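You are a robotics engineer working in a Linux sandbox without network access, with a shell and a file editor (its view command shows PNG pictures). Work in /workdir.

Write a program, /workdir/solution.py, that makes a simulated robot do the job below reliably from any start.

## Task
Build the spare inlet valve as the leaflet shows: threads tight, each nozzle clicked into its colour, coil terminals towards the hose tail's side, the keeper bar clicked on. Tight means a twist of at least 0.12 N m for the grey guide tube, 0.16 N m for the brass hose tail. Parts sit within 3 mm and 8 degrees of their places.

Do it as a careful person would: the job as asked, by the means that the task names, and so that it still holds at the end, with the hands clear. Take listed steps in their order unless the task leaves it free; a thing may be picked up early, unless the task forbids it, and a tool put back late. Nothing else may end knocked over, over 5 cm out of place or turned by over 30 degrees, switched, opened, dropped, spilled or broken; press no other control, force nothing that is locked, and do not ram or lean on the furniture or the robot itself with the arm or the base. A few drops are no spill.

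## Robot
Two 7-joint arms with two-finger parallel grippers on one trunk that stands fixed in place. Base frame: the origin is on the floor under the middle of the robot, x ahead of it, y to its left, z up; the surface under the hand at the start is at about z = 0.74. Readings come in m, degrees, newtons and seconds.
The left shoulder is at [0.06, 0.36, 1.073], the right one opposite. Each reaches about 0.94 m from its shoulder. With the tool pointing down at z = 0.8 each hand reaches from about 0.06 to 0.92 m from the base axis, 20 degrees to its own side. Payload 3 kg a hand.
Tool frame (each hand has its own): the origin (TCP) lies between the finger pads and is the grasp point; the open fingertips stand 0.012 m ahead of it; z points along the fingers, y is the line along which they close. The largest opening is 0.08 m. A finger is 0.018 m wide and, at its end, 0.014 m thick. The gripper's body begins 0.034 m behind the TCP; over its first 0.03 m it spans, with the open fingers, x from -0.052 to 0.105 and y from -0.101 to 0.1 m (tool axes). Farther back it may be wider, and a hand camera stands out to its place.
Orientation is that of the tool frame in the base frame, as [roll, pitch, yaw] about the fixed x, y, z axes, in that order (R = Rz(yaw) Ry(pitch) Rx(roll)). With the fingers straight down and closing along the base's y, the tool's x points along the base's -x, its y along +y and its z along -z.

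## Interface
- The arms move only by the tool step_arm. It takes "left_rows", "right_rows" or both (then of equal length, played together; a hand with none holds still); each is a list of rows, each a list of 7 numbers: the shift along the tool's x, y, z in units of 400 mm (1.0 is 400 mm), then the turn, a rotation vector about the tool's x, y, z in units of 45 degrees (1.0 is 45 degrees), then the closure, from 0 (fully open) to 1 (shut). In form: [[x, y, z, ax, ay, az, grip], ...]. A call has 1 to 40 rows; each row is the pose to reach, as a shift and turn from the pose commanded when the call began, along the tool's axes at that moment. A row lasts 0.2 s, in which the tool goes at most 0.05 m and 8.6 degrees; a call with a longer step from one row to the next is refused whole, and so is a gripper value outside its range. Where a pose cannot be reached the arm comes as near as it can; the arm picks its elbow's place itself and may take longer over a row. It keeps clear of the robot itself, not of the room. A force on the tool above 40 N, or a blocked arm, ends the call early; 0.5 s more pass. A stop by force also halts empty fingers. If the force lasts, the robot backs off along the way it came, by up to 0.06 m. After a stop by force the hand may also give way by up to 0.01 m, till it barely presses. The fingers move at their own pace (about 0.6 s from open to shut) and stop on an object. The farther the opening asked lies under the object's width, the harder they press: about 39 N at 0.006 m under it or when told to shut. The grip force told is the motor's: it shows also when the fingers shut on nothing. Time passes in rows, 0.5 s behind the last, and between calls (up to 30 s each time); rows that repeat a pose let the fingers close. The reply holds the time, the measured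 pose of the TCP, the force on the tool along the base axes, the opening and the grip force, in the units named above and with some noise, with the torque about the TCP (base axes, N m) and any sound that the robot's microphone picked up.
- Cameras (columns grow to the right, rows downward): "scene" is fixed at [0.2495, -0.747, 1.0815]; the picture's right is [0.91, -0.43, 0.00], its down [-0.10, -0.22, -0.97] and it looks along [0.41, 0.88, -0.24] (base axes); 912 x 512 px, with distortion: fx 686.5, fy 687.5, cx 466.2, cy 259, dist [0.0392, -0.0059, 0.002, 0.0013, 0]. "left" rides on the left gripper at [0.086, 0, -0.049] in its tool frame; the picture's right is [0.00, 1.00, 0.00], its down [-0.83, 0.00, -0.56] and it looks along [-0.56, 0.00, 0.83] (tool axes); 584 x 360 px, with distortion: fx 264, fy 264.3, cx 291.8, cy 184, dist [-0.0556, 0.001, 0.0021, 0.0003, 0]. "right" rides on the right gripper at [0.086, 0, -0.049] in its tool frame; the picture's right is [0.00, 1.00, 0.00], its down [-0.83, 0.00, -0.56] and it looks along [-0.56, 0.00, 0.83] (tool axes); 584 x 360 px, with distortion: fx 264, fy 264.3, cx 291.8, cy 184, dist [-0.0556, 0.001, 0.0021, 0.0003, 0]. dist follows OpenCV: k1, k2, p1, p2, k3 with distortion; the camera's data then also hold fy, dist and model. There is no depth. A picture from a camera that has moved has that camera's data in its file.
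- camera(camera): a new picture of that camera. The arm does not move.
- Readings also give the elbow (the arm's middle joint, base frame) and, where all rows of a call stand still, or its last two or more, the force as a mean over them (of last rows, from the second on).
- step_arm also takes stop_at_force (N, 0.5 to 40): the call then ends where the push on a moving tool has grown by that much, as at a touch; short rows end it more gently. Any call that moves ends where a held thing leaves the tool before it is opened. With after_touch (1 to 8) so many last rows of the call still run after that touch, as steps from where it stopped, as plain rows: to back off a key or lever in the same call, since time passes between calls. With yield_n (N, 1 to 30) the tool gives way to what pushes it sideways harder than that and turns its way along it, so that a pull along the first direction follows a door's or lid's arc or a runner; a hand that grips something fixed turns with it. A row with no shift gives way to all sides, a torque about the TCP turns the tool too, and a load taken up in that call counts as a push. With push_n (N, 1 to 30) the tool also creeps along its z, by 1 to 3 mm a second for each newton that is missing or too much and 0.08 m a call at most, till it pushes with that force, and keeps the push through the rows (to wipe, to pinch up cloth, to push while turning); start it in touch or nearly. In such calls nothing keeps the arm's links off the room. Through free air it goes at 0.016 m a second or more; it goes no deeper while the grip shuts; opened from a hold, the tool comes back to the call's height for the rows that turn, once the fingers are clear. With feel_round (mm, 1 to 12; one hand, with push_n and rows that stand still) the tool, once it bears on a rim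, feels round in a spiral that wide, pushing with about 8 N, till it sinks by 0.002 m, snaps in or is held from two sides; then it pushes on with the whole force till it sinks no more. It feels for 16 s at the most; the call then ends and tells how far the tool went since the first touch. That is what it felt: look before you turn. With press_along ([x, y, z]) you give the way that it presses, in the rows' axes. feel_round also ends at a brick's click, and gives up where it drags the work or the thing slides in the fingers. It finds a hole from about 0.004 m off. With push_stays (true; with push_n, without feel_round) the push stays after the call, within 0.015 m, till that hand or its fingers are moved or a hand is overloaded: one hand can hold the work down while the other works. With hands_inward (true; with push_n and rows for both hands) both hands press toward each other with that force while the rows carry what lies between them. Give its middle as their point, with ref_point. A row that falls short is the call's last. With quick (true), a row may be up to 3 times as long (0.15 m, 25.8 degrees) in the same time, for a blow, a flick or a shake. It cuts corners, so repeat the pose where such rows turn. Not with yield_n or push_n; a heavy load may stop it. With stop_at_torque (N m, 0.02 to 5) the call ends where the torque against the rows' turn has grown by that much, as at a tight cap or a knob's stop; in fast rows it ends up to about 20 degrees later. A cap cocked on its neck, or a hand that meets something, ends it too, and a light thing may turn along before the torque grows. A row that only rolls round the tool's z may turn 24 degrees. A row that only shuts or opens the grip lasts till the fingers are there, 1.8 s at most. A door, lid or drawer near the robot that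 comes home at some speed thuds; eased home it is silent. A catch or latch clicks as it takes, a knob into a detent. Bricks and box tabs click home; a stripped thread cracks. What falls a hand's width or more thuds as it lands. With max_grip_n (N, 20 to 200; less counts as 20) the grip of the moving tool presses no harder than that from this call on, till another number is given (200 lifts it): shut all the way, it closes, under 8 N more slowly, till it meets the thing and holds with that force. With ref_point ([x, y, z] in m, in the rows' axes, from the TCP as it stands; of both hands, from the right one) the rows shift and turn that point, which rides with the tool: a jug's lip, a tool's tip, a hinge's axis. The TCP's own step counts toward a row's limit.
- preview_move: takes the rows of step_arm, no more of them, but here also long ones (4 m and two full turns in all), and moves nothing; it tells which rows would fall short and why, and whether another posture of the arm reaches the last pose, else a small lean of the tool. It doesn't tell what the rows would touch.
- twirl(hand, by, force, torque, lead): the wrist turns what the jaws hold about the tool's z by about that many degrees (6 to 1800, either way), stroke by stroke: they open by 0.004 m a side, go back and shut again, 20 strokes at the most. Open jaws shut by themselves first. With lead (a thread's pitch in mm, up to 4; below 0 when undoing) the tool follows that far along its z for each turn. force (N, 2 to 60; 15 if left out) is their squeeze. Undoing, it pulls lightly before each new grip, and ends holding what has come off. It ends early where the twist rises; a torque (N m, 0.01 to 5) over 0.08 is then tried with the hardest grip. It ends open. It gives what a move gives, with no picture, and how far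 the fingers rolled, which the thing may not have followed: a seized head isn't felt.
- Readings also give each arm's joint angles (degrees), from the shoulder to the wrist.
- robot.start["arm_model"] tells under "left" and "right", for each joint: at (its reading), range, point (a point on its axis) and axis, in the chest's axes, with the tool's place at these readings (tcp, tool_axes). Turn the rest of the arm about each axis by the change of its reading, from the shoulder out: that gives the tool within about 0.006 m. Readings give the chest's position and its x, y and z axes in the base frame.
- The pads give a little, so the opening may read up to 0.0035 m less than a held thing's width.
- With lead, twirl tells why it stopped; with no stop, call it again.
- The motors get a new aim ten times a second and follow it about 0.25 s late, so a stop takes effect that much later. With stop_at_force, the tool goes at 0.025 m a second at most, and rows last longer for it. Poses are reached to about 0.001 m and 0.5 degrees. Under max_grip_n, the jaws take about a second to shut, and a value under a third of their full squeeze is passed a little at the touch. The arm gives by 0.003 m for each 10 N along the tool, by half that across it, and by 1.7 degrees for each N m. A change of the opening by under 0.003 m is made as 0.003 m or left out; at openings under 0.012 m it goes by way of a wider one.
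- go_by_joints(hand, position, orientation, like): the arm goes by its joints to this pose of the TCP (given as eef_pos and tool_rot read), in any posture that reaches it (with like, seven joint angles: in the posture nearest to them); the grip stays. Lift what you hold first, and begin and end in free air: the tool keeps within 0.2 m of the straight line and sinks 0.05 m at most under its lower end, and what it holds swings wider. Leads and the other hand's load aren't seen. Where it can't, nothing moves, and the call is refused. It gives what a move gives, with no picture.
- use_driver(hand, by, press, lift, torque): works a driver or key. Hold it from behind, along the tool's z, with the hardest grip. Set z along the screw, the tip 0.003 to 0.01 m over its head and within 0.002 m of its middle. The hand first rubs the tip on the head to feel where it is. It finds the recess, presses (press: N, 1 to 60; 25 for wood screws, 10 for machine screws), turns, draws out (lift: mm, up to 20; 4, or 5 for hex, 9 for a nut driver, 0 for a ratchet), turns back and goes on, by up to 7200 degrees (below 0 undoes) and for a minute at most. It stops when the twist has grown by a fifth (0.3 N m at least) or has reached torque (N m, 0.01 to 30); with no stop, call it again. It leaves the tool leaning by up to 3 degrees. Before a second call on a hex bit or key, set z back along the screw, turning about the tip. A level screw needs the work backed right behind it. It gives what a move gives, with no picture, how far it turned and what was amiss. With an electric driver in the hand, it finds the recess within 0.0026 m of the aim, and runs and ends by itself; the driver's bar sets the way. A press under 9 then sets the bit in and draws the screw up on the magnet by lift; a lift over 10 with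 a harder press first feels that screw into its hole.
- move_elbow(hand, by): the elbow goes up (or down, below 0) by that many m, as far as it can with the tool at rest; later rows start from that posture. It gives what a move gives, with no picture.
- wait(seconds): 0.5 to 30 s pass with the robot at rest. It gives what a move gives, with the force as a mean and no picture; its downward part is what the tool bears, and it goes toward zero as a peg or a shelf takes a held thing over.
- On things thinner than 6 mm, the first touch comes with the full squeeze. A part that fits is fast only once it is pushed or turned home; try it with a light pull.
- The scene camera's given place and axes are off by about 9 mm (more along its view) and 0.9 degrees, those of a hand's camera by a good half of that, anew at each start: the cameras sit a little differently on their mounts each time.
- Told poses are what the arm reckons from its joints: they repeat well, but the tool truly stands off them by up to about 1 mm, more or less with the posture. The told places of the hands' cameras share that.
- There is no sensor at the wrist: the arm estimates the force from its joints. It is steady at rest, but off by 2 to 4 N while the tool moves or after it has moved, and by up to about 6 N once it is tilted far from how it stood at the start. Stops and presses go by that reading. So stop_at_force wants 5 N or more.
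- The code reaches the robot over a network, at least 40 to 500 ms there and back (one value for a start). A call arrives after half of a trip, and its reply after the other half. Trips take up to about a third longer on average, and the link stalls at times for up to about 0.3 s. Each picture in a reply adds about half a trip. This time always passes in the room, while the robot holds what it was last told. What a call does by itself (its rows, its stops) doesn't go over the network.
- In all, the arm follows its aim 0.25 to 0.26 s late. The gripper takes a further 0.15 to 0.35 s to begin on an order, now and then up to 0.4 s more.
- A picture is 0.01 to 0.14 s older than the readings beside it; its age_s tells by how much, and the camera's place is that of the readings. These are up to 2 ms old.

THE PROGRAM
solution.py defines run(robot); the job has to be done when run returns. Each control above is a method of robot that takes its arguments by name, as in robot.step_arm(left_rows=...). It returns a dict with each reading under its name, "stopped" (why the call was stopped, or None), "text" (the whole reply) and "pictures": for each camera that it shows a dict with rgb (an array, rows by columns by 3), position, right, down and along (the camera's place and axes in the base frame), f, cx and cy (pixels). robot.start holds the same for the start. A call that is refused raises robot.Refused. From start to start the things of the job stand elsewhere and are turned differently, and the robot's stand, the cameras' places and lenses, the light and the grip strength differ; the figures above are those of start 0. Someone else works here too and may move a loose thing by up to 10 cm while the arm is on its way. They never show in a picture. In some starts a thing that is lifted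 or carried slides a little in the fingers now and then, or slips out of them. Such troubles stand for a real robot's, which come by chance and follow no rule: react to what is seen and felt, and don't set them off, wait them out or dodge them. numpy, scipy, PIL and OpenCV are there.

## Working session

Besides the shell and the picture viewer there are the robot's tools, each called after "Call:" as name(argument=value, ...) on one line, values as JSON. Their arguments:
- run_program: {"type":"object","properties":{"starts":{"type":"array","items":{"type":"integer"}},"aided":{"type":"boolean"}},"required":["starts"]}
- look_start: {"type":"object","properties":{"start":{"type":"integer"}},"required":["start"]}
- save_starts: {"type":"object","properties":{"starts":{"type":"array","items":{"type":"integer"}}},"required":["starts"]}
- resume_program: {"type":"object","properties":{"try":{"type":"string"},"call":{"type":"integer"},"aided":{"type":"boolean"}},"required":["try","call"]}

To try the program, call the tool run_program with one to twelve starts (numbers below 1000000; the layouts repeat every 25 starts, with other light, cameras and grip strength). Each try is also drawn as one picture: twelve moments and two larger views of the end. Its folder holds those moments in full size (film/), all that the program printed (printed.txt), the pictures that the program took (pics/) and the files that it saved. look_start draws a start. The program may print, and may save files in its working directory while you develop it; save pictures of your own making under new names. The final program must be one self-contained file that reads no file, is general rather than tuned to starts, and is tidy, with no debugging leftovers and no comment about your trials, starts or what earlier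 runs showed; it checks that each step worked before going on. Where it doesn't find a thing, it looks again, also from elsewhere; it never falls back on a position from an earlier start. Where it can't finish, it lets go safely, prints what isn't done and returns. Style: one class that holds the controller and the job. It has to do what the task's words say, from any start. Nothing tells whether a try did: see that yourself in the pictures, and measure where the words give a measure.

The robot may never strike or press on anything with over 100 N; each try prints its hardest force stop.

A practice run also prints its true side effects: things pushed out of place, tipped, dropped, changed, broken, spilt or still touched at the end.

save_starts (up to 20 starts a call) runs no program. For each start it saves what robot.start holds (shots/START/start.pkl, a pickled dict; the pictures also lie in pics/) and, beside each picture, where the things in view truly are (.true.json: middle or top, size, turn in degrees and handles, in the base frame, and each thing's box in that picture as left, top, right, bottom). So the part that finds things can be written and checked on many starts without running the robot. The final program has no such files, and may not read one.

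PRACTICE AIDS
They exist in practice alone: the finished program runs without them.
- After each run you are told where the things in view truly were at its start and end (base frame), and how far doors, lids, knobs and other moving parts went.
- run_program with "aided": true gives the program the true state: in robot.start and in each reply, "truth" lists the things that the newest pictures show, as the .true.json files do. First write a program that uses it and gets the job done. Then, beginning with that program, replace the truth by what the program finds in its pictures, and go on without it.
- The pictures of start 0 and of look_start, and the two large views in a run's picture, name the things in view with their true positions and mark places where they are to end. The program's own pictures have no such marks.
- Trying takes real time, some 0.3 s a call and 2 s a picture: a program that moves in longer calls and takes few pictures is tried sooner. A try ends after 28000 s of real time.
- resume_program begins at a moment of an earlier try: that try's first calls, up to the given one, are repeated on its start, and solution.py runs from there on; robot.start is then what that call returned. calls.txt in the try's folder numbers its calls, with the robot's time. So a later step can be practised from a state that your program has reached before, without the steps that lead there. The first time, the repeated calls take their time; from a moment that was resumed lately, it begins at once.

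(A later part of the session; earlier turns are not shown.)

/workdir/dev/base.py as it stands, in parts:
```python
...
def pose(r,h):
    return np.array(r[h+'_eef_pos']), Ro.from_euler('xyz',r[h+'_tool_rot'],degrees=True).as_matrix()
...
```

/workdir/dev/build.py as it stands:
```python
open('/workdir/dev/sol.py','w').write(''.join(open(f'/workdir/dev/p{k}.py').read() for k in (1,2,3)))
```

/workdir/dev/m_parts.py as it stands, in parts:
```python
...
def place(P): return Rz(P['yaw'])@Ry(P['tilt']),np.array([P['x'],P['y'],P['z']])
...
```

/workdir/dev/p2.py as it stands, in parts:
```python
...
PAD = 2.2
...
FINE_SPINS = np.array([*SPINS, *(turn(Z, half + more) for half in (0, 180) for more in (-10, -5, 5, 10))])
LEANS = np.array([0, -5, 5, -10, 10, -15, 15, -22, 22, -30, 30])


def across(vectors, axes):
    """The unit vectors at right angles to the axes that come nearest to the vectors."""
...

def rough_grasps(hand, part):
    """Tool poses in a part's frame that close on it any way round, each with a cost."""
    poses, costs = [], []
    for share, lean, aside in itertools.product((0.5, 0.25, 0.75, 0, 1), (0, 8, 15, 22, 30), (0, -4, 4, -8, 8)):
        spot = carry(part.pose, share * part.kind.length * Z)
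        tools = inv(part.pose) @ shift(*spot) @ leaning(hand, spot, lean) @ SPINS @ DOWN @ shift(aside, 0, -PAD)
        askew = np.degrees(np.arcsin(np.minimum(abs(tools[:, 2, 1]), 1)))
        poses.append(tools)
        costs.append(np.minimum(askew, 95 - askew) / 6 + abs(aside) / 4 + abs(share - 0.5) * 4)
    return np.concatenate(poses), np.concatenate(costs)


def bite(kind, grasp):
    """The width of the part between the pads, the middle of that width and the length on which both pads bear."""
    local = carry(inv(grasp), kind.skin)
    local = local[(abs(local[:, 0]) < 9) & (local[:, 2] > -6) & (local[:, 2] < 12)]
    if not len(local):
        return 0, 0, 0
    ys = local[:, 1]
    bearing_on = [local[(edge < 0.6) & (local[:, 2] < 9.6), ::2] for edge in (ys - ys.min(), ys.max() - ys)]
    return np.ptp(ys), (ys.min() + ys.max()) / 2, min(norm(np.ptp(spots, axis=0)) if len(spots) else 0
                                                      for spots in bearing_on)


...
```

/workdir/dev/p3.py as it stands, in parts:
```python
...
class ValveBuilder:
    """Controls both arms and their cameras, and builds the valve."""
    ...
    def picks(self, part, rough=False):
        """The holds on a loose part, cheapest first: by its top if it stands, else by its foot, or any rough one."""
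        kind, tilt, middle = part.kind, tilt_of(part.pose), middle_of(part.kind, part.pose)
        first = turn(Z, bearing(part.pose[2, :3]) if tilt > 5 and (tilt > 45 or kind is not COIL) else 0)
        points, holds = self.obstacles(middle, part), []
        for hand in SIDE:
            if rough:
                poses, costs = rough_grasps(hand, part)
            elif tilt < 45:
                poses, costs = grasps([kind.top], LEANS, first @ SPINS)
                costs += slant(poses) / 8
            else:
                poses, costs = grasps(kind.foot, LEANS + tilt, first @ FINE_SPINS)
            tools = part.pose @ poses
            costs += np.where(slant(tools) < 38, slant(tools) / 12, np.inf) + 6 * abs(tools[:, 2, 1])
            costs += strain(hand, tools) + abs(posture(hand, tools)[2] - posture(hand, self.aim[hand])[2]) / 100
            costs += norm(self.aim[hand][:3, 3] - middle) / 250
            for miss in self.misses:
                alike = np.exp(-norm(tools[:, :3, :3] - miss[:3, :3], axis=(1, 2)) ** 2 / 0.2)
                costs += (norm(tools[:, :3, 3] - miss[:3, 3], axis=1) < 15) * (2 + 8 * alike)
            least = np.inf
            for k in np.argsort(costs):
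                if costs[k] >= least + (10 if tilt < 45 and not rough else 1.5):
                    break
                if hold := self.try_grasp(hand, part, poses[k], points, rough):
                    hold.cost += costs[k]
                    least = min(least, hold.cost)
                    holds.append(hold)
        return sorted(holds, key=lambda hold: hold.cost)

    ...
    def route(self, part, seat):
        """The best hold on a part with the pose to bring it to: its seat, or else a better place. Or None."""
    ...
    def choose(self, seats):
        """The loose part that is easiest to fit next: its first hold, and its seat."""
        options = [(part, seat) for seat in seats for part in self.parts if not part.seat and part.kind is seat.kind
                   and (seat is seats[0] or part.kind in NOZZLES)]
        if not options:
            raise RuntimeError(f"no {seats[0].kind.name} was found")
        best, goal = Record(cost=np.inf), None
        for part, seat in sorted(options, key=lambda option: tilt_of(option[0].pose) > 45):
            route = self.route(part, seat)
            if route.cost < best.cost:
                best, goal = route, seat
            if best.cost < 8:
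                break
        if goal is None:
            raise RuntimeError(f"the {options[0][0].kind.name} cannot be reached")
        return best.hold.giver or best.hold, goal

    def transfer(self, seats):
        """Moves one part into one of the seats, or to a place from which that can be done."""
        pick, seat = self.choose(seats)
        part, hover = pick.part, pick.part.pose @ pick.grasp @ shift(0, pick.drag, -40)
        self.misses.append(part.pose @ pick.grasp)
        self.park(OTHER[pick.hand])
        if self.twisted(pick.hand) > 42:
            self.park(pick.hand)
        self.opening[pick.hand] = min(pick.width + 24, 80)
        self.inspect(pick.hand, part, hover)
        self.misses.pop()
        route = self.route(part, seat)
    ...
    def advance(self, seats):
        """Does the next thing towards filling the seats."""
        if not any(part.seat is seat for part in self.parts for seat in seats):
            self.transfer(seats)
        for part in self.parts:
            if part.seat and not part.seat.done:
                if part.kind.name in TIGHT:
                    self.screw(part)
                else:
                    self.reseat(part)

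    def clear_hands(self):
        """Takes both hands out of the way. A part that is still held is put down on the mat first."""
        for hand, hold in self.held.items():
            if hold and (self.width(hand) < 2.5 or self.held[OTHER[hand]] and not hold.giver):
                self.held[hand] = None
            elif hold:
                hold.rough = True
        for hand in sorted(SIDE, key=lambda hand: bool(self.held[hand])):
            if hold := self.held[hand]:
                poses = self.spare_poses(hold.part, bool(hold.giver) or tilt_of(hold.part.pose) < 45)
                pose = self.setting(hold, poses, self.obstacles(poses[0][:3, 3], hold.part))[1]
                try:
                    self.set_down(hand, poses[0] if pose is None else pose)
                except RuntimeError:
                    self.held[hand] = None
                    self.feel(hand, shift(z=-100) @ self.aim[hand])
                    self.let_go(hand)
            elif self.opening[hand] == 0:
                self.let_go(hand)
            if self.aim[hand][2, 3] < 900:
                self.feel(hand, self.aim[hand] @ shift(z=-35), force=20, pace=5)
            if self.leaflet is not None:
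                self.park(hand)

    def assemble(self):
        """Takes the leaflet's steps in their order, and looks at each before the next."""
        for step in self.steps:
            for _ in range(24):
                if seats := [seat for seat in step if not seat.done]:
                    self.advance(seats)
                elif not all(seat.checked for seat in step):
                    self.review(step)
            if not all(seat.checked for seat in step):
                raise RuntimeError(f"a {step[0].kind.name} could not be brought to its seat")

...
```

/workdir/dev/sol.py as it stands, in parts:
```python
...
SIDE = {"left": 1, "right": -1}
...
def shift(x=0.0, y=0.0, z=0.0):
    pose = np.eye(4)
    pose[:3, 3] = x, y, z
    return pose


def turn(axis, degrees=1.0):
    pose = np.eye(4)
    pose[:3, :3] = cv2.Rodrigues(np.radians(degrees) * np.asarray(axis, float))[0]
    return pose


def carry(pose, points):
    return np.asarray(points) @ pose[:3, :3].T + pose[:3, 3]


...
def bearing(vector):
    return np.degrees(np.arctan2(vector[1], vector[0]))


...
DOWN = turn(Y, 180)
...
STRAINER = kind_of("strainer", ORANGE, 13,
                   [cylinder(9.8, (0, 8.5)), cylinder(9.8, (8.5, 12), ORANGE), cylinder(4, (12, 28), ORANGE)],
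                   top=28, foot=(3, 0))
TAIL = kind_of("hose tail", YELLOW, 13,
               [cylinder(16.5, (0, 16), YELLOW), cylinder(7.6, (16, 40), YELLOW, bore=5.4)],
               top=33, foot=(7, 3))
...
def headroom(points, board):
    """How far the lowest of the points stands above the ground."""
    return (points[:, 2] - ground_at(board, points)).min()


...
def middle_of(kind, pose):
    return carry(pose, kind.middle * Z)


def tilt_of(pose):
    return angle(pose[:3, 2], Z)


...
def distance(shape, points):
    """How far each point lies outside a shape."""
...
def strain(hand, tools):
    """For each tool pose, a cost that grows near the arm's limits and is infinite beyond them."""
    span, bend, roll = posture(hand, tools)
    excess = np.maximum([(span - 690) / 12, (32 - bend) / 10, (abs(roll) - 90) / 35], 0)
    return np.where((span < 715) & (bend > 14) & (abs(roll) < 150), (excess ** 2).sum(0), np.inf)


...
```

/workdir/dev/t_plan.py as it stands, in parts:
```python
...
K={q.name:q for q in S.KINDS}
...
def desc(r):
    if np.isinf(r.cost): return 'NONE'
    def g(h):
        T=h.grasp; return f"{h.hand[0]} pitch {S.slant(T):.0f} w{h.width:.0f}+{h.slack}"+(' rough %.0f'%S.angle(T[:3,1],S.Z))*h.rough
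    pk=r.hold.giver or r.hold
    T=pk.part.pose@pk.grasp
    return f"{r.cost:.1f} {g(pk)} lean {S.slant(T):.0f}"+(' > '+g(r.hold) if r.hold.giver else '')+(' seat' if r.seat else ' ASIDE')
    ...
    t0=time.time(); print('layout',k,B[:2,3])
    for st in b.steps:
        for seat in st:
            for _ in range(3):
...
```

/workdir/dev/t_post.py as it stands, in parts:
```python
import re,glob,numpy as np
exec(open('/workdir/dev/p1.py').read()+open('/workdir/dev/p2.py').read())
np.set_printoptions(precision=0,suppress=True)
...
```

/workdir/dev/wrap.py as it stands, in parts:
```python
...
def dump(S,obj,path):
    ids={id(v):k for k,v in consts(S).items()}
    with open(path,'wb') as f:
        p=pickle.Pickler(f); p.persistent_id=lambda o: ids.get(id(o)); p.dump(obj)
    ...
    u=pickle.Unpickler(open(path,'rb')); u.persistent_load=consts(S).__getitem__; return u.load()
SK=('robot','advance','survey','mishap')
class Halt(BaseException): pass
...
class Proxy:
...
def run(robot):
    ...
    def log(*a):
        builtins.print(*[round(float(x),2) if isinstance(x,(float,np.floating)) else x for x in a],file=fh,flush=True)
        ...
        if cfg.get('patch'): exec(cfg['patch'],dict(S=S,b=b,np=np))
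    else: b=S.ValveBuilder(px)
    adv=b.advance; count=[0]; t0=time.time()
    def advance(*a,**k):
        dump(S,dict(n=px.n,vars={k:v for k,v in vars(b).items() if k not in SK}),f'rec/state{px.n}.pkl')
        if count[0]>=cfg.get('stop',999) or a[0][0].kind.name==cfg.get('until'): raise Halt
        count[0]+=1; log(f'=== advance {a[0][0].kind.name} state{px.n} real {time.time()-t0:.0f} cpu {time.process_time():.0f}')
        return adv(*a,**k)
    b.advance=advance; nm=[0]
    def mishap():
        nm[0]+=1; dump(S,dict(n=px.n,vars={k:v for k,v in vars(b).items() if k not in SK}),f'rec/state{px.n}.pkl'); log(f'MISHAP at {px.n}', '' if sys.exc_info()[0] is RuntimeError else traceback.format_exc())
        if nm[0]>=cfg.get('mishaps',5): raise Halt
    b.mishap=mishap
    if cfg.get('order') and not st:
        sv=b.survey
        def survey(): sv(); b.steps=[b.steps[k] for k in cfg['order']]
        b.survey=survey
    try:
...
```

View /workdir/tmp/a.png

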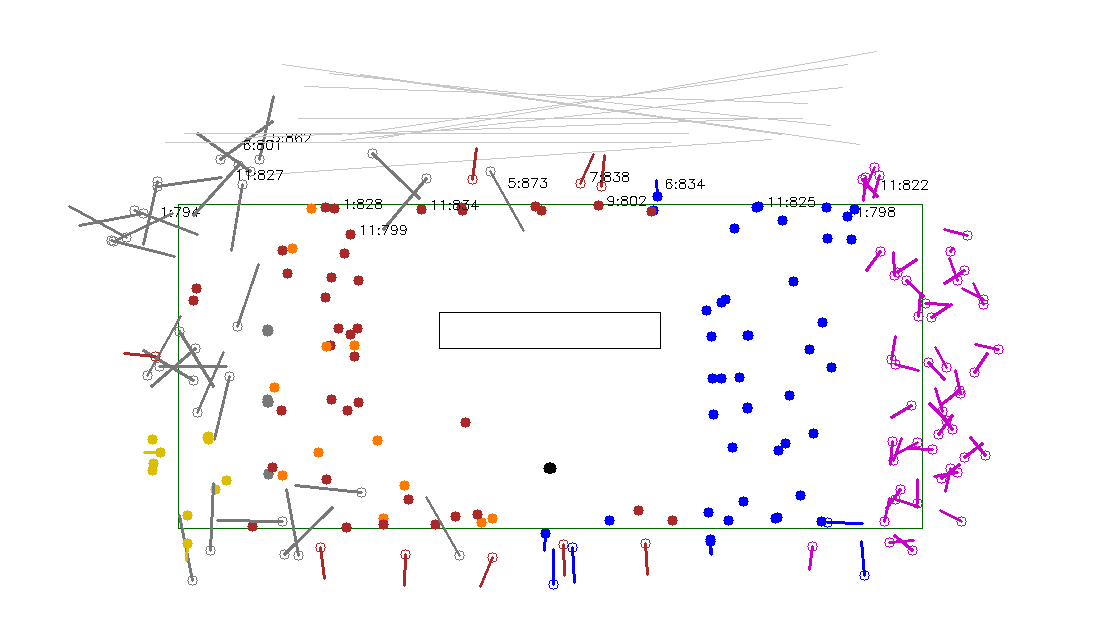

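```bash
cd /workdir && python - <<'E'
def sub(s,a,b,n=1):
    assert s.count(a)>=1,a
    assert n==0 or s.count(a)==n,(a,s.count(a))
    return s.replace(a,b)
s=open('dev/p2.py').read()
a=s.index("def rough_grasps("); b=s.index("def bite(")
s=s[:a]+'''def rough_grasps(part):
    """Tool poses in a part's frame that close on it any way round, each with a cost."""
    attitudes, poses, costs = turn(Z, bearing(part.pose[:3, 2])) @ ATTITUDES, [], []
    for share, aside in itertools.product(np.linspace(0, 1, 9), (0, -4, 4, -8, 8)):
        spot = carry(part.pose, share * part.kind.length * Z)
        tools = inv(part.pose) @ shift(*spot) @ attitudes @ shift(aside, 0, -PAD)
        askew = np.degrees(np.arcsin(np.minimum(abs(tools[:, 2, 1]), 1)))
        poses.append(tools)
        costs.append(np.minimum(askew, 95 - askew) / 6 + abs(aside) / 4 + abs(share - 0.5) * 4)
    return np.concatenate(poses), np.concatenate(costs)


'''+s[b:]
s=sub(s,"LEANS = np.array([0, -5, 5, -10, 10, -15, 15, -22, 22, -30, 30])\n","""LEANS = np.array([0, -5, 5, -10, 10, -15, 15, -22, 22, -30, 30])
ATTITUDES = np.array([turn(Z, yaw) @ turn(Y, pitch) @ turn(X, roll) @ DOWN for yaw in range(0, 360, 10)
                      for pitch in (0, -8, 8, *range(-35, -14, 4), *range(15, 36, 4)) for roll in (0, -7, 7, -14, 14)])
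""")
open('dev/p2.py','w').write(s)
s=open('dev/p3.py').read()
s=sub(s,"rough_grasps(hand, part)","rough_grasps(part)")
s=sub(s,'''            least = np.inf
            for k in np.argsort(costs):
''','''            least, ranks = np.inf, np.linspace(0, 1, 9000, endpoint=False) ** 2 * np.isfinite(costs).sum()
            for k in np.argsort(costs)[np.unique(np.int32(ranks))]:
''')
open('dev/p3.py','w').write(s)
E
cd dev && cat > t_mc.py <<'E'
from t_plan import *
rng=np.random.default_rng(int(sys.argv[1])); kind=K[sys.argv[2]]
def drop(kind,q):
    return S.shift(z=-S.headroom(S.carry(q,kind.skin),np.eye(4)))@q
for it in range(int(sys.argv[3])):
    B=S.shift(rng.choice([708,758,758]),rng.choice([-40,10,60,110]),751)
    L=B@S.shift(rng.uniform(160,205),rng.uniform(-40,110),-11)@S.turn(S.Z,rng.uniform(-10,10))@S.turn(S.Y,30)
    y=rng.uniform(-100,130)
    if kind is S.PLUNGER: q=S.shift(rng.uniform(117,125),y)@S.turn(S.Z,rng.uniform(-25,25))@S.turn(S.Y,106) if rng.random()<.7 else S.shift(102,y)
    elif kind is S.TUBE: q=S.shift(rng.uniform(122,145),y)@S.turn(S.Z,rng.choice([-1,1])*rng.uniform(130,180))@S.turn(S.Y,90)
    else: q=S.shift(110,-abs(y))@S.turn(S.Y,25)@S.turn(S.Z,rng.uniform(0,360))
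    q=drop(kind,q); T=B@q
    if S.distance(S.LEAFLET,S.carry(S.inv(L)@T,kind.skin)).min()<1: continue
    b=S.ValveBuilder(R); b.board,b.body,b.leaflet=B,B,L; p=S.Record(kind=kind,pose=T,seat=None,moves=0); b.parts=[p]
    t0=time.time(); r=b.route(p,None)
    print(B[:2,3],q[:2,3].round(),'tilt %.0f az %.0f'%(S.tilt_of(q),S.bearing(q[:3,2])),'leaf %.0f'%S.carry(S.inv(L),T[:3,3])[0],desc(r),'%.0fs'%(time.time()-t0),flush=True)
E
(timeout 500 python t_mc.py 1 plunger 16 > ../tmp/l1.txt 2>&1 & (timeout 500 python t_mc.py 1 "guide tube" 12; python t_mc.py 1 coil 6)  > ../tmp/l2.txt 2>&1; wait); cat ../tmp/l1.txt ../tmp/l2.txt
```

```text
[758.  60.] [124. -28.] tilt 106 az -5 leaf -75 NONE 0s
[758.  60.] [102. -24.] tilt 0 az 0 leaf -58 21.5 l pitch 35 w8+10 rough 90 lean 35 ASIDE 2s
[708.  10.] [123. -53.] tilt 106 az -11 leaf -54 21.7 r pitch 133 w20+10 rough 90 lean 27 ASIDE 2s
[758.  10.] [118.  24.] tilt 106 az 23 leaf -85 NONE 0s
[758.  60.] [102.  41.] tilt 0 az 0 leaf -61 18.9 l pitch 23 w8+10 rough 90 lean 23 ASIDE 3s
[758. -40.] [102.  48.] tilt 0 az 0 leaf -78 23.0 l pitch 35 w8+10 rough 90 lean 35 ASIDE 1s
[708.  60.] [102.  18.] tilt 0 az 0 leaf -66 15.2 l pitch 8 w8+10 rough 90 lean 8 ASIDE 2s
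[708. -40.] [102. -56.] tilt 0 az 0 leaf -98 15.1 r pitch 5 w8+10 lean 5 ASIDE 0s
[758. -40.] [119. 102.] tilt 106 az -25 leaf -42 30.5 l pitch 142 w20+10 rough 86 lean 36 ASIDE 1s
[758.  60.] [123. -50.] tilt 106 az 23 leaf -56 NONE 0s
[758. -40.] [122.  36.] tilt 106 az 21 leaf -56 NONE 0s
[758. 110.] [124.  77.] tilt 106 az -22 leaf -73 25.1 l pitch 131 w20+10 rough 71 lean 27 ASIDE 2s
[758. 110.] [120.  59.] tilt 106 az -25 leaf -49 26.1 l pitch 127 w20+10 rough 71 lean 23 ASIDE 2s
[758.  10.] [102. -13.] tilt 0 az 0 leaf -72 23.3 r pitch 35 w8+10 rough 90 lean 35 ASIDE 1s
[758.  60.] [121.  86.] tilt 106 az -15 leaf -56 25.1 l pitch 135 w20+10 rough 71 lean 31 ASIDE 2s
[758. 110.] [102. -41.] tilt 0 az 0 leaf -60 20.2 l pitch 27 w8+10 rough 90 lean 27 ASIDE 3s
[758.  60.] [132. -28.] tilt 90 az -150 leaf -71 NONE 2s
[758.  60.] [140. -24.] tilt 90 az 145 leaf -28 NONE 2s
[708.  10.] [139. -40.] tilt 90 az -154 leaf -26 21.9 r pitch 82 w12+10 rough 90 lean 8 ASIDE 5s
[708. -40.] [126. -36.] tilt 90 az 178 leaf -77 11.9 r pitch 75 w35+10 lean 15 > l pitch 0 w12+10 ASIDE 0s
[758.  60.] [143.  41.] tilt 90 az -156 leaf -29 28.0 l pitch 60 w35+10 lean 33 > r pitch 15 w12+10 ASIDE 3s
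[708. 110.] [128.  36.] tilt 90 az -172 leaf -41 16.4 l pitch 68 w35+10 lean 24 > r pitch 0 w12+10 ASIDE 1s
[758.  60.] [138.  89.] tilt 90 az 140 leaf -49 21.5 l pitch 71 w12+10 rough 90 lean 19 ASIDE 2s
[758.  60.] [142.  98.] tilt 90 az 154 leaf -18 22.6 l pitch 71 w12+10 rough 90 lean 19 ASIDE 2s
[758.  10.] [128.  92.] tilt 90 az -162 leaf -34 22.8 l pitch 60 w35+10 lean 30 > r pitch 5 w12+10 ASIDE 2s
[708. 110.] [132. 106.] tilt 90 az 159 leaf -71 15.2 l pitch 80 w35+10 lean 10 > r pitch 0 w12+10 ASIDE 1s
[758. -40.] [137. 104.] tilt 90 az -168 leaf -54 24.8 l pitch 63 w12+10 rough 90 lean 27 ASIDE 2s
[708. 110.] [131. -62.] tilt 90 az -146 leaf -69 23.0 r pitch 75 w12+10 rough 90 lean 15 ASIDE 5s
[758.  60.] [110. -28.] tilt 25 az 0 leaf -85 NONE 1s
[708. 110.] [110. -73.] tilt 25 az 0 leaf -46 18.2 l pitch 48 w33+10 rough 90 lean 23 ASIDE 2s
[758.  10.] [110. -69.] tilt 25 az 0 leaf -77 23.1 r pitch 60 w33+10 rough 90 lean 35 ASIDE 1s
[758. -40.] [110. -12.] tilt 25 az 0 leaf -52 25.8 r pitch 55 w33+10 rough 90 lean 32 ASIDE 2s
[758. 110.] [110. -63.] tilt 25 az 0 leaf -69 23.1 l pitch 60 w33+10 rough 90 lean 35 ASIDE 1s
[758.  60.] [110. -41.] tilt 25 az 0 leaf -60 NONE 1s
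```

```bash
cd /workdir && python - <<'E'
def sub(s,a,b,n=1):
    assert s.count(a)>=1,a
    assert n==0 or s.count(a)==n,(a,s.count(a))
    return s.replace(a,b)
s=open('dev/p3.py').read()
s=sub(s,'''        """The loose part that is easiest to fit next: its first hold, and its seat."""''','''        """The route of the loose part that is easiest to fit next, and its seat."""''')
s=sub(s,"        return best.hold.giver or best.hold, goal\n","        return best, goal\n")
s=sub(s,'''    def transfer(self, seats):
        """Moves one part into one of the seats, or to a place from which that can be done."""
        pick, seat = self.choose(seats)
''','''    def transfer(self, route, seat):
        """Looks at a route's part from close by, plans anew, and moves it into the seat or to a better place."""
        pick = route.hold.giver or route.hold
''')
s=sub(s,"            self.transfer(seats)\n","            self.transfer(*self.choose(seats))\n")
s=sub(s,'''    def clear_hands(self):''','''    def make_room(self):
        """Fetches the parts from behind the valve that a hand reaches only by leaning over it, while it is low."""
        for part in self.parts:
            middle = middle_of(part.kind, part.pose)
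            x, y, _ = carry(inv(self.body), middle)
            if (not part.seat and part.kind is not STRAINER and part.kind is not TAIL and x > 60 and abs(y) < 130
                    and all(np.isinf(strain(hand, shift(*middle) @ DOWN)) for hand in SIDE)):
                route = self.route(part, None)
                if np.isfinite(route.cost):
                    self.transfer(route, None)

    def clear_hands(self):''')
s=sub(s,'''        for step in self.steps:
            for _ in range(24):''','''        self.make_room()
        for step in self.steps:
            for _ in range(24):''')
open('dev/p3.py','w').write(s)
s=open('dev/t_plan.py').read()
s=sub(s,"    for st in b.steps:\n","""    def tr(r,seat): p=r.hold.part; print('   ROOM',p.kind.name,p.pose[:2,3].round(),'tilt %.0f'%S.tilt_of(p.pose),desc(r)); p.pose=r.pose; p.moves+=1
    b.transfer=tr; b.make_room()
    for st in b.steps:
""")
open('dev/t_plan.py','w').write(s)
s=open('dev/wrap.py').read()
s=sub(s,"SK=('robot','advance','survey','mishap')","SK=('robot','advance','survey','mishap','make_room')")
s=sub(s,"    b.advance=advance; nm=[0]\n","""    b.advance=advance; nm=[0]; mr=b.make_room
    def make_room():
        dump(S,dict(n=px.n,vars={k:v for k,v in vars(b).items() if k not in SK}),f'rec/state{px.n}.pkl'); log(f'=== room state{px.n}'); mr()
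    b.make_room=make_room
""")
open('dev/wrap.py','w').write(s)
E
cd dev && (timeout 570 python t_plan.py 5 7 8 9 0 4 > ../tmp/l1.txt 2>&1 & timeout 570 python t_plan.py 10 11 1 3 6 27 > ../tmp/l2.txt 2>&1; wait); cat ../tmp/l1.txt ../tmp/l2.txt | grep -v "seat $"
```

```text
layout 5 [758.4  10.1]
   ROOM guide tube [890.  59.] tilt 91 32.8 l pitch 65 w38+10 rough 63 lean 37 ASIDE
   hose tail [668. 341.] tilt 0 5.6 l pitch 15 w15+10 lean 15 seat stroke 105 pitch 15
   green nozzle [ 799. -287.] tilt 90 18.9 r pitch 90 w20+10 rough 180 lean 0 ASIDE 
  time 19
layout 7 [707.5  60.2]
   ROOM plunger [830.  35.] tilt 107 25.7 l pitch 134 w8+10 rough 90 lean 27 ASIDE
   yellow nozzle [ 576. -233.] tilt 90 20.9 r pitch 90 w20+10 rough 0 lean 15 ASIDE 
   green nozzle [ 586. -267.] tilt 90 16.6 r pitch 90 w14+10 rough 90 lean 0 ASIDE 
  time 28
layout 8 [657.6 109.5]
   guide tube [782. 436.] tilt 107 13.4 l pitch 85 w35+10 lean 24 > r pitch 0 w12+10 seat stroke 180 pitch 0
   yellow nozzle [ 548. -177.] tilt 90 21.4 l pitch 90 w22+10 rough 20 lean 0 ASIDE 
   coil [ 452. -152.] tilt 90 10.0 r pitch 85 w33+10 lean 5 > l pitch 0 w33+10 ASIDE 
  time 25
layout 9 [708.  -40.3]
   ROOM plunger [811. -81.] tilt 0 15.8 r pitch 10 w8+10 lean 10 ASIDE
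   yellow nozzle [ 524. -342.] tilt 90 23.2 r pitch 82 w7+10 rough 90 lean 8 ASIDE 
   blue nozzle [ 683. -325.] tilt 90 20.2 r pitch 90 w20+10 rough 170 lean 0 ASIDE 
  time 20
layout 0 [707.9  59.8]
   red nozzle [ 528. -159.] tilt 90 14.6 r pitch 90 w14+10 rough 90 lean 0 ASIDE 
   blue nozzle [ 615. -226.] tilt 90 21.6 r pitch 90 w20+10 rough 0 lean 0 ASIDE 
  time 26
layout 4 [657.9 -39.7]
   green nozzle [ 571. -363.] tilt 90 21.6 r pitch 90 w20+10 rough 170 lean 0 ASIDE 
   blue nozzle [ 631. -355.] tilt 90 25.1 r pitch 90 w18+10 rough 50 lean 0 ASIDE 
  time 19
layout 10 [659.1 109.9]
   guide tube [807. 258.] tilt 104 18.7 l pitch 82 w35+5 lean 27 > r pitch 0 w12+10 seat stroke 180 pitch 0
   coil [447. 107.] tilt 89 10.7 r pitch 89 w33+10 lean 0 > l pitch 0 w33+10 ASIDE 
  time 33
layout 11 [757.8  10.4]
   ROOM plunger [858. 118.] tilt 0 16.9 l pitch 19 w8+10 rough 90 lean 19 ASIDE
   hose tail [603. 312.] tilt 0 5.5 l pitch 15 w15+10 lean 15 seat stroke 105 pitch 15
   guide tube [894. 271.] tilt 92 21.1 l pitch 73 w12+10 rough 90 lean 19 ASIDE 
   red nozzle [ 884. -249.] tilt 90 28.4 r pitch 76 w13+10 rough 110 lean 15 ASIDE 
   yellow nozzle [ 781. -302.] tilt 90 16.9 r pitch 90 w14+10 rough 90 lean 0 ASIDE 
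  time 23
layout 1 [758.6 -39.7]
   hose tail [668. 244.] tilt 0 7.4 l pitch 22 w15+10 lean 22 seat stroke 135 pitch 15
   yellow nozzle [ 583. -324.] tilt 90 23.2 r pitch 90 w20+10 rough 170 lean 0 ASIDE 
   blue nozzle [ 693. -368.] tilt 90 19.6 r pitch 90 w20+10 rough 180 lean 0 ASIDE 
   coil [ 599. -272.] tilt 90 9.7 r pitch 75 w33+10 lean 15 > l pitch 0 w33+10 ASIDE 
  time 25
layout 3 [657.5 110.7]
   red nozzle [ 629. -177.] tilt 90 18.2 r pitch 90 w15+10 rough 80 lean 0 ASIDE 
   green nozzle [ 668. -208.] tilt 90 19.0 r pitch 90 w14+10 rough 90 lean 0 ASIDE 
  time 22
layout 6 [708.2  59.3]
   ROOM coil [819. -30.] tilt 27 23.7 r pitch 50 w47+10 rough 90 lean 23 ASIDE
   blue nozzle [ 752. -228.] tilt 90 18.0 r pitch 90 w20+10 rough 180 lean 0 ASIDE 
  time 21
layout 27 [657.8 -40. ]
   guide tube [785.  63.] tilt 90 15.6 l pitch 85 w35+10 lean 7 > r pitch 0 w12+10 seat stroke 180 pitch 0
   yellow nozzle [ 625. -371.] tilt 90 22.4 r pitch 90 w22+10 rough 150 lean 0 ASIDE 
   coil [476. -58.] tilt 91 13.7 r pitch 91 w47+10 rough 90 lean 0 ASIDE 
   coil [516. 123.] tilt 91 10.3 l pitch 91 w33+10 lean 0 > r pitch 0 w33+10 ASIDE 
  time 23
```

```bash
cd /workdir
echo '{"mishaps":7}' > dev/cfg.json; cat solution.py; cd dev && python build.py; python -m pyflakes sol.py 2>&1 | head; du -sh ../runs; df -h /workdir | tail -1
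```

```text
import sys; sys.path.insert(0,'/workdir/dev')
from wrap import run
python3.13: No module named pyflakes
1.6G	../runs
/dev/vda        252G  3.0G   79G   4% /
```

Call:
run_program(starts=[5,7,8,9,10,11], aided=true)

```text
start 5: the program ran to its end; ended at 357 s after 135 calls; force stops 0; side effects: none; picture: runs/016_start5/film.png
truly, at the start (base frame, m): diaphragm plunger middle [0.691, 0.179, 0.764], turned -64.0 degrees; blue solenoid coil middle [0.682, -0.129, 0.766], turned 111.0 degrees; diaphragm plunger middle [0.745, 0.193, 0.764], turned -40.0 degrees; blue solenoid coil middle [0.6, -0.222, 0.766], turned -163.0 degrees; diaphragm plunger middle [0.604, 0.071, 0.764], turned 23.0 degrees; blue solenoid coil middle [0.76, -0.155, 0.766], turned -90.0 degrees; diaphragm plunger middle [0.644, 0.241, 0.764], turned 93.0 degrees; blue solenoid coil middle [0.748, -0.209, 0.766], turned -112.0 degrees; orange inlet strainer middle [0.826, 0.225, 0.765], turned 8.0 degrees; grey guide tube middle [0.864, 0.046, 0.758], turned -63.0 degrees; red flow nozzle middle [0.613, -0.287, 0.758], turned 164.0 degrees; grey guide tube middle [0.694, 0.283, 0.764], turned 120.0 degrees; yellow flow nozzle middle [0.683, -0.319, 0.747], turned -143.0 degrees; grey guide tube middle [0.758, 0.245, 0.779], turned -90.0 degrees; green flow nozzle middle [0.792, -0.293, 0.758], turned 138.0 degrees; grey guide tube middle [0.927, 0.246, 0.753], turned 5.0 degrees
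truly, at the end (base frame, m): diaphragm plunger middle [0.691, 0.179, 0.764], turned -64.0 degrees; blue solenoid coil middle [0.682, -0.129, 0.766], turned 111.0 degrees; diaphragm plunger middle [0.745, 0.193, 0.764], turned -40.0 degrees; blue solenoid coil middle [0.6, -0.222, 0.766], turned -163.0 degrees; diaphragm plunger middle [0.604, 0.071, 0.764], turned 23.0 degrees; blue solenoid coil middle [0.76, -0.155, 0.766], turned -90.0 degrees; diaphragm plunger middle [0.644, 0.241, 0.764], turned 93.0 degrees; blue solenoid coil middle [0.748, -0.209, 0.766], turned -112.0 degrees; orange inlet strainer middle [0.809, 0.009, 0.792], turned -46.0 degrees; grey guide tube middle [0.64, 0.146, 0.764], turned 74.0 degrees; red flow nozzle middle [0.613, -0.287, 0.758], turned 164.0 degrees; yellow flow nozzle middle [0.683, -0.319, 0.747], turned -143.0 degrees; grey guide tube middle [0.758, 0.245, 0.779], turned -90.0 degrees; green flow nozzle middle [0.792, -0.293, 0.758], turned 138.0 degrees; grey guide tube middle [0.927, 0.246, 0.753], turned 5.0 degrees; blue flow nozzle middle [0.787, -0.347, 0.747], turned -154.0 degrees
mishaps 7 done 1 real 462 MB 220

start 7: the program ran to its end; ended at 1837 s after 751 calls; force stops 0; side effects: none; picture: runs/016_start7/film.png
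truly, at the start (base frame, m): diaphragm plunger middle [0.648, 0.242, 0.764], turned -52.0 degrees; blue solenoid coil middle [0.557, -0.08, 0.766], turned -172.0 degrees; diaphragm plunger middle [0.754, 0.279, 0.764], turned 71.0 degrees; blue solenoid coil middle [0.65, -0.105, 0.766], turned -90.0 degrees; diaphragm plunger middle [0.708, 0.22, 0.764], turned -90.0 degrees; blue solenoid coil middle [0.525, 0.065, 0.758], turned 85.0 degrees; diaphragm plunger middle [0.841, 0.029, 0.747], turned -132.0 degrees; blue solenoid coil middle [0.787, -0.178, 0.766], turned -165.0 degrees; orange inlet strainer middle [0.807, 0.259, 0.765], turned 97.0 degrees; grey guide tube middle [0.547, 0.275, 0.758], turned 40.0 degrees; red flow nozzle middle [0.641, -0.264, 0.747], turned -47.0 degrees; grey guide tube middle [0.648, 0.295, 0.779], turned -90.0 degrees; yellow flow nozzle middle [0.568, -0.227, 0.758], turned -126.0 degrees; grey guide tube middle [0.692, 0.382, 0.757], turned 61.0 degrees; green flow nozzle middle [0.591, -0.274, 0.747], turned -139.0 degrees; grey guide tube middle [0.796, 0.437, 0.753], turned 98.0 degrees
truly, at the end (base frame, m): blue solenoid coil middle [0.715, 0.087, 0.805], turned -85.0 degrees; blue solenoid coil middle [0.715, 0.139, 0.805], turned -89.0 degrees; blue solenoid coil middle [0.715, -0.018, 0.805], turned -92.0 degrees; grey guide tube middle [0.708, -0.018, 0.803], turned 13.0 degrees; red flow nozzle middle [0.668, 0.138, 0.787], turned 31.0 degrees; grey guide tube middle [0.708, 0.138, 0.803], turned -89.0 degrees; yellow flow nozzle middle [0.668, 0.086, 0.787], turned -16.0 degrees; grey guide tube middle [0.708, 0.034, 0.803], turned -60.0 degrees; green flow nozzle middle [0.668, 0.034, 0.787], turned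 140.0 degrees; grey guide tube middle [0.708, 0.086, 0.803], turned 14.0 degrees; blue flow nozzle middle [0.668, -0.018, 0.787], turned 45.0 degrees; brass hose tail middle [0.76, 0.06, 0.794], turned -6.0 degrees; black keeper bar middle [0.708, 0.06, 0.825], turned -90.0 degrees
mishaps 0 done 19 real 2586 MB 220

start 8: the program ran to its end; ended at 1978 s after 839 calls; force stops 0; side effects: valve guide0 on the floor; picture: runs/016_start8/film.png
truly, at the start (base frame, m): diaphragm plunger middle [0.468, 0.03, 0.747], turned -102.0 degrees; blue solenoid coil middle [0.467, -0.145, 0.754], turned 95.0 degrees; diaphragm plunger middle [0.761, 0.122, 0.764], turned 173.0 degrees; blue solenoid coil middle [0.6, -0.055, 0.766], turned -90.0 degrees; diaphragm plunger middle [0.758, 0.183, 0.764], turned 71.0 degrees; blue solenoid coil middle [0.762, -0.057, 0.766], turned -18.0 degrees; diaphragm plunger middle [0.517, 0.228, 0.764], turned 115.0 degrees; blue solenoid coil middle [0.757, 0.016, 0.766], turned 174.0 degrees; orange inlet strainer middle [0.645, 0.296, 0.765], turned 8.0 degrees; grey guide tube middle [0.5, 0.36, 0.764], turned 89.0 degrees; red flow nozzle middle [0.537, -0.22, 0.747], turned -80.0 degrees; grey guide tube middle [0.598, 0.345, 0.779], turned -90.0 degrees; yellow flow nozzle middle [0.558, -0.181, 0.758], turned 160.0 degrees; grey guide tube middle [0.628, 0.408, 0.758], turned -90.0 degrees; green flow nozzle middle [0.614, -0.23, 0.747], turned -167.0 degrees; grey guide tube middle [0.756, 0.442, 0.753], turned 124.0 degrees
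truly, at the end (base frame, m): diaphragm plunger middle [0.658, 0.031, 0.792], turned -15.0 degrees; blue solenoid coil middle [0.467, -0.145, 0.754], turned 95.0 degrees; blue solenoid coil middle [0.6, -0.055, 0.766], turned -90.0 degrees; blue solenoid coil middle [0.762, -0.057, 0.766], turned -18.0 degrees; blue solenoid coil middle [0.757, 0.016, 0.766], turned 174.0 degrees; red flow nozzle middle [0.537, -0.22, 0.747], turned -80.0 degrees; grey guide tube middle [0.658, 0.187, 0.803], turned -90.0 degrees; yellow flow nozzle middle [0.558, -0.182, 0.758], turned -110.0 degrees; grey guide tube middle [0.658, 0.135, 0.803], turned 60.0 degrees; green flow nozzle middle [0.614, -0.23, 0.747], turned -167.0 degrees; grey guide tube middle [0.658, 0.083, 0.803], turned 63.0 degrees; blue flow nozzle middle [0.643, -0.255, 0.747], turned -103.0 degrees; brass hose tail middle [0.71, 0.109, 0.794], turned -174.0 degrees; black keeper bar middle [0.543, 0.11, 0.763], turned -90.0 degrees; inlet valve body middle [0.667, 0.109, 0.769], turned -90.0 degrees; inlet valve work board middle [0.628, 0.11, 0.751], turned -90.0 degrees
mishaps 7 done 9 real 2269 MB 316

start 9: the program ran to its end; ended at 1827 s after 806 calls; force stops 0; side effects: none; picture: runs/016_start9/film.png
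truly, at the start (base frame, m): diaphragm plunger middle [0.688, 0.301, 0.747], turned 125.0 degrees; blue solenoid coil middle [0.529, -0.168, 0.761], turned -15.0 degrees; diaphragm plunger middle [0.81, 0.147, 0.764], turned -70.0 degrees; blue solenoid coil middle [0.605, -0.225, 0.766], turned 20.0 degrees; diaphragm plunger middle [0.811, -0.081, 0.764], turned 91.0 degrees; blue solenoid coil middle [0.71, -0.205, 0.766], turned -90.0 degrees; diaphragm plunger middle [0.553, 0.039, 0.764], turned -124.0 degrees; blue solenoid coil middle [0.805, -0.232, 0.766], turned -71.0 degrees; orange inlet strainer middle [0.606, 0.153, 0.765], turned -168.0 degrees; grey guide tube middle [0.541, 0.161, 0.757], turned -136.0 degrees; red flow nozzle middle [0.608, -0.349, 0.758], turned 175.0 degrees; grey guide tube middle [0.648, 0.195, 0.779], turned -90.0 degrees; yellow flow nozzle middle [0.53, -0.334, 0.747], turned -129.0 degrees; grey guide tube middle [0.708, 0.195, 0.779], turned -90.0 degrees; green flow nozzle middle [0.552, -0.374, 0.747], turned -118.0 degrees; grey guide tube middle [0.794, 0.299, 0.753], turned 21.0 degrees
truly, at the end (base frame, m): blue solenoid coil middle [0.528, -0.168, 0.761], turned -16.0 degrees; blue solenoid coil middle [0.605, -0.225, 0.766], turned 20.0 degrees; blue solenoid coil middle [0.71, -0.205, 0.766], turned -90.0 degrees; blue solenoid coil middle [0.805, -0.232, 0.766], turned -71.0 degrees; grey guide tube middle [0.708, -0.118, 0.803], turned 15.0 degrees; red flow nozzle middle [0.668, 0.015, 0.758], turned 9.0 degrees; grey guide tube middle [0.708, 0.038, 0.803], turned -90.0 degrees; yellow flow nozzle middle [0.668, -0.014, 0.786], turned -15.0 degrees; grey guide tube middle [0.708, -0.014, 0.803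], turned -105.0 degrees; green flow nozzle middle [0.668, -0.066, 0.788], turned 0.0 degrees; grey guide tube middle [0.708, -0.066, 0.803], turned -36.0 degrees; blue flow nozzle middle [0.668, -0.118, 0.786], turned -15.0 degrees; brass hose tail middle [0.76, -0.04, 0.794], turned -74.0 degrees; black keeper bar middle [0.593, -0.04, 0.763], turned -90.0 degrees; inlet valve body middle [0.716, -0.04, 0.769], turned -90.0 degrees; inlet valve work board middle [0.678, -0.04, 0.751], turned -90.0 degrees
mishaps 7 done 13 real 2742 MB 220

start 10: the program ran to its end; ended at 157 s after 72 calls; force stops 1, the hardest at 65 N; side effects: none; picture: runs/016_start10/film.png
truly, at the start (base frame, m): diaphragm plunger middle [0.466, 0.302, 0.747], turned 103.0 degrees; blue solenoid coil middle [0.5, -0.085, 0.766], turned 164.0 degrees; diaphragm plunger middle [0.699, 0.269, 0.764], turned 53.0 degrees; blue solenoid coil middle [0.461, 0.101, 0.754], turned 90.0 degrees; diaphragm plunger middle [0.757, 0.025, 0.764], turned -22.0 degrees; blue solenoid coil middle [0.617, -0.054, 0.766], turned 164.0 degrees; diaphragm plunger middle [0.758, 0.117, 0.764], turned -6.0 degrees; blue solenoid coil middle [0.731, -0.135, 0.766], turned 29.0 degrees; orange inlet strainer middle [0.645, 0.272, 0.765], turned -27.0 degrees; grey guide tube middle [0.786, 0.237, 0.753], turned 115.0 degrees; red flow nozzle middle [0.603, -0.223, 0.747], turned -49.0 degrees; grey guide tube middle [0.598, 0.345, 0.779], turned -90.0 degrees; yellow flow nozzle middle [0.703, -0.227, 0.747], turned -58.0 degrees; grey guide tube middle [0.658, 0.345, 0.779], turned -90.0 degrees; green flow nozzle middle [0.786, -0.157, 0.747], turned -20.0 degrees; grey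 guide tube middle [0.726, 0.449, 0.753], turned -163.0 degrees
truly, at the end (base frame, m): diaphragm plunger middle [0.466, 0.302, 0.747], turned 103.0 degrees; blue solenoid coil middle [0.5, -0.085, 0.766], turned 164.0 degrees; diaphragm plunger middle [0.699, 0.269, 0.764], turned 53.0 degrees; blue solenoid coil middle [0.461, 0.101, 0.754], turned 90.0 degrees; diaphragm plunger middle [0.757, 0.025, 0.764], turned -22.0 degrees; blue solenoid coil middle [0.617, -0.054, 0.766], turned 164.0 degrees; blue solenoid coil middle [0.731, -0.135, 0.766], turned 29.0 degrees; red flow nozzle middle [0.603, -0.223, 0.747], turned -49.0 degrees; grey guide tube middle [0.598, 0.345, 0.779], turned -90.0 degrees; yellow flow nozzle middle [0.703, -0.227, 0.747], turned -58.0 degrees; grey guide tube middle [0.658, 0.345, 0.779], turned -90.0 degrees; green flow nozzle middle [0.786, -0.157, 0.747], turned -20.0 degrees; grey guide tube middle [0.726, 0.449, 0.753], turned -163.0 degrees; blue flow nozzle middle [0.534, -0.221, 0.747], turned -102.0 degrees; brass hose tail middle [0.586, 0.279, 0.771], turned -129.0 degrees; black keeper bar middle [0.543, 0.11, 0.763], turned -90.0 degrees
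mishaps 7 done 1 real 223 MB 218

start 11: the program ran to its end; ended at 1904 s after 812 calls; force stops 0; side effects: none; picture: runs/016_start11/film.png
truly, at the start (base frame, m): diaphragm plunger middle [0.792, 0.305, 0.764], turned -28.0 degrees; blue solenoid coil middle [0.659, -0.183, 0.766], turned 53.0 degrees; diaphragm plunger middle [0.858, 0.117, 0.764], turned 32.0 degrees; blue solenoid coil middle [0.599, -0.047, 0.766], turned -178.0 degrees; diaphragm plunger middle [0.785, 0.197, 0.764], turned -14.0 degrees; blue solenoid coil middle [0.76, -0.155, 0.766], turned -90.0 degrees; diaphragm plunger middle [0.838, 0.176, 0.764], turned 25.0 degrees; blue solenoid coil middle [0.867, -0.162, 0.766], turned -66.0 degrees; orange inlet strainer middle [0.71, 0.24, 0.765], turned -139.0 degrees; grey guide tube middle [0.625, 0.193, 0.764], turned 139.0 degrees; red flow nozzle middle [0.877, -0.257, 0.747], turned -43.0 degrees; grey guide tube middle [0.726, 0.324, 0.758], turned 92.0 degrees; yellow flow nozzle middle [0.78, -0.313, 0.747], turned 85.0 degrees; grey guide tube middle [0.758, 0.245, 0.779], turned -90.0 degrees; green flow nozzle middle [0.69, -0.283, 0.758], turned 33.0 degrees; grey guide tube middle [0.874, 0.288, 0.758], turned 140.0 degrees
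truly, at the end (base frame, m): blue solenoid coil middle [0.765, 0.089, 0.805], turned -90.0 degrees; blue solenoid coil middle [0.765, -0.016, 0.805], turned -95.0 degrees; blue solenoid coil middle [0.764, 0.036, 0.805], turned -92.0 degrees; blue solenoid coil middle [0.764, -0.067, 0.805], turned -89.0 degrees; grey guide tube middle [0.758, 0.036, 0.803], turned -46.0 degrees; red flow nozzle middle [0.718, 0.088, 0.786], turned -19.0 degrees; grey guide tube middle [0.758, -0.016, 0.803], turned 44.0 degrees; yellow flow nozzle middle [0.718, 0.036, 0.787], turned -10.0 degrees; grey guide tube middle [0.758, 0.088, 0.803], turned -150.0 degrees; green flow nozzle middle [0.718, -0.016, 0.786], turned 4.0 degrees; grey guide tube middle [0.758, -0.068, 0.803], turned 45.0 degrees; blue flow nozzle middle [0.718, -0.068, 0.787], turned -17.0 degrees; brass hose tail middle [0.81, 0.01, 0.794], turned 34.0 degrees; black keeper bar middle [0.758, 0.01, 0.825], turned -90.0 degrees
mishaps 2 done 19 real 2745 MB 220
```

```bash
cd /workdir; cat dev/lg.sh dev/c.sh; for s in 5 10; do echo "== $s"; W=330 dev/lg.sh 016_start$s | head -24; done
```

```text
#!/bin/bash
# lg.sh RUN [pattern] : non-call lines of the log (plus calls that match pattern), compacted
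f=$(ls -d /workdir/runs/$1*|head -1)/log.txt
grep -E "^[^#0-9]${2:+|$2}" $f | sed -E "s/stopped in row [0-9]+ \((left|right) hand\): //g; s/the force on the tool changed[^[]*/force /; s/; the commanded pose is now the measured one//g; s/, 'force .*//; s/\['force .*//; s/ real [0-9]+ cpu [0-9]+//; s/=== advance/=/; s/([0-9]\.[0-9])[0-9]([] ])/\1\2/g; s/-0\. /0 /g; s/([0-9])\. /\1 /g; s/ +/ /g; s/\[ /[/g; s/ \]/]/g" | cut -c1-${W:-190} | awk '/^(=|#|Mis|review|The|end|halt)/{printf "\n%s",$0;next}{printf " | %s",$0}END{print ""}'
#!/bin/bash
sed -n "/^#$2 /,/^#$3 /p" /workdir/runs/$1/log.txt | grep '^#' | sed -E "s/stopped in row ([0-9]+) \((left|right) hand\): the force on the tool changed[^[]*/r\1 /; s/'stop_at_force': //; s/\['force .*//; s/[a-z_]+>([a-z_]+>[a-z_]+)/\1/" | cut -c1-${4:-125}
== 5
 | leaflet 45.51 | body right [758.0 9.8 750.7] 0.56 | body left [758.3 10.3 751.0] 0.52 | [0.8 0.9 0.8 0.8] [0 0 0 0.] | missing []
=== room state26 | inspect 0.8 0.3 [0.4 0.8 0.0 1.1 -2.2 2.0] [] | route guide tube [888.6 59.0 757.3] 88.8 27.2 left rough 
= strainer state37 | inspect 0.9 0.3 [0.4 0.2 0.0 0 0 -0.0] [] | route strainer [826.3 225.5 750.9] 0.0 6.0 left seat | in hand [0.0 0.0 -2.5 0.0 -4.5 -0.0] 0.9 0.43 | foot -0.08
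review body [0.3 0.1 -0.1] 0.56 | stra [-0.3 0.1 -1.2 0.2 0.9 0] 0.7 0.5 []
= hose tail state55 | inspect 0.8 0.3 [0.1 0.1 0.0 0 0 150.0] [] | route hose tail [668.1 341.2 739.9] 0.0 4.0 left seat | in hand [0 0.0 -4.4 0.0 -0.1 -0.0] 0.9 0.33 | foot 4.27 | foot 4.57 | in hand [0.9 -0.0 2.2 0.0 -1.1 -0.0] 0.9 0.26 | foot 11.1 | foot 3.03 | in hand [1.0 -0.1 -0.4 0.0 0.4 -0.0] 0.9 0.29 | foot 6.55 | foot 4.48
Mishap: the hose tail did not go into its seat. | MISHAP at 82 
review body [0.4 -0.5 0.5] 0.23
Mishap: the valve body has left its place. | MISHAP at 93 
review body [0.0 0.0 0.1] 0.22
Mishap: the valve body has left its place. | MISHAP at 101 
review body [0.4 -0.5 0.5] 0.23
Mishap: the valve body has left its place. | MISHAP at 109 
review body [0.4 -0.5 0.5] 0.22
Mishap: the valve body has left its place. | MISHAP at 119 
review body [0.5 -0.5 0.3] 0.23
Mishap: the valve body has left its place. | MISHAP at 127 
review body [0.4 -0.5 0.4] 0.22
Mishap: the valve body has left its place. | MISHAP at 135 
halt
end 135 356.8 462.2
== 10
 | leaflet 45.17 | body right [657.8 109.8 750.9] 0.53 | body left [658.7 110.0 751.5] 0.51 | [0.8 0.9 0.8 0.7] [0 0 0 0.] | missing []
=== room state26
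= strainer state26 | inspect 0.8 0.3 [1.2 0.4 -0.0 0 0 -0.4] [] | route strainer [646.0 272.1 751.2] 0.0 0.6 left seat | in hand [-0.6 0.0 0.3 0.0 0.5 0] 0.9 0.32 | foot -0.18
review body [0.3 0.3 0.3] 0.53 | stra [-0.6 0.0 -1.1 0.1 0.8 0] 0.7 0.4 []
= hose tail state44 | inspect 0.8 0.2 [0.5 0.6 0.2 -0.2 -0.8 -0.1] [] | route hose tail [480.7 410.8 747.1] 24.7 4.1 left seat | REFUSED step_arm insert>travel>follow row 1 steps farther than a row can; nothing moved
Mishap: the left hand did not get where it was sent (None). | MISHAP at 58 
Mishap: the left hand did not get where it was sent (None). | MISHAP at 61 
Mishap: the left hand did not get where it was sent (None). | MISHAP at 64 
Mishap: the left hand did not get where it was sent (None). | MISHAP at 67 
Mishap: the left hand did not get where it was sent (None). | MISHAP at 69 
Mishap: the left hand did not get where it was sent (None). | MISHAP at 71 
halt
end 71 156.6 223.16
```

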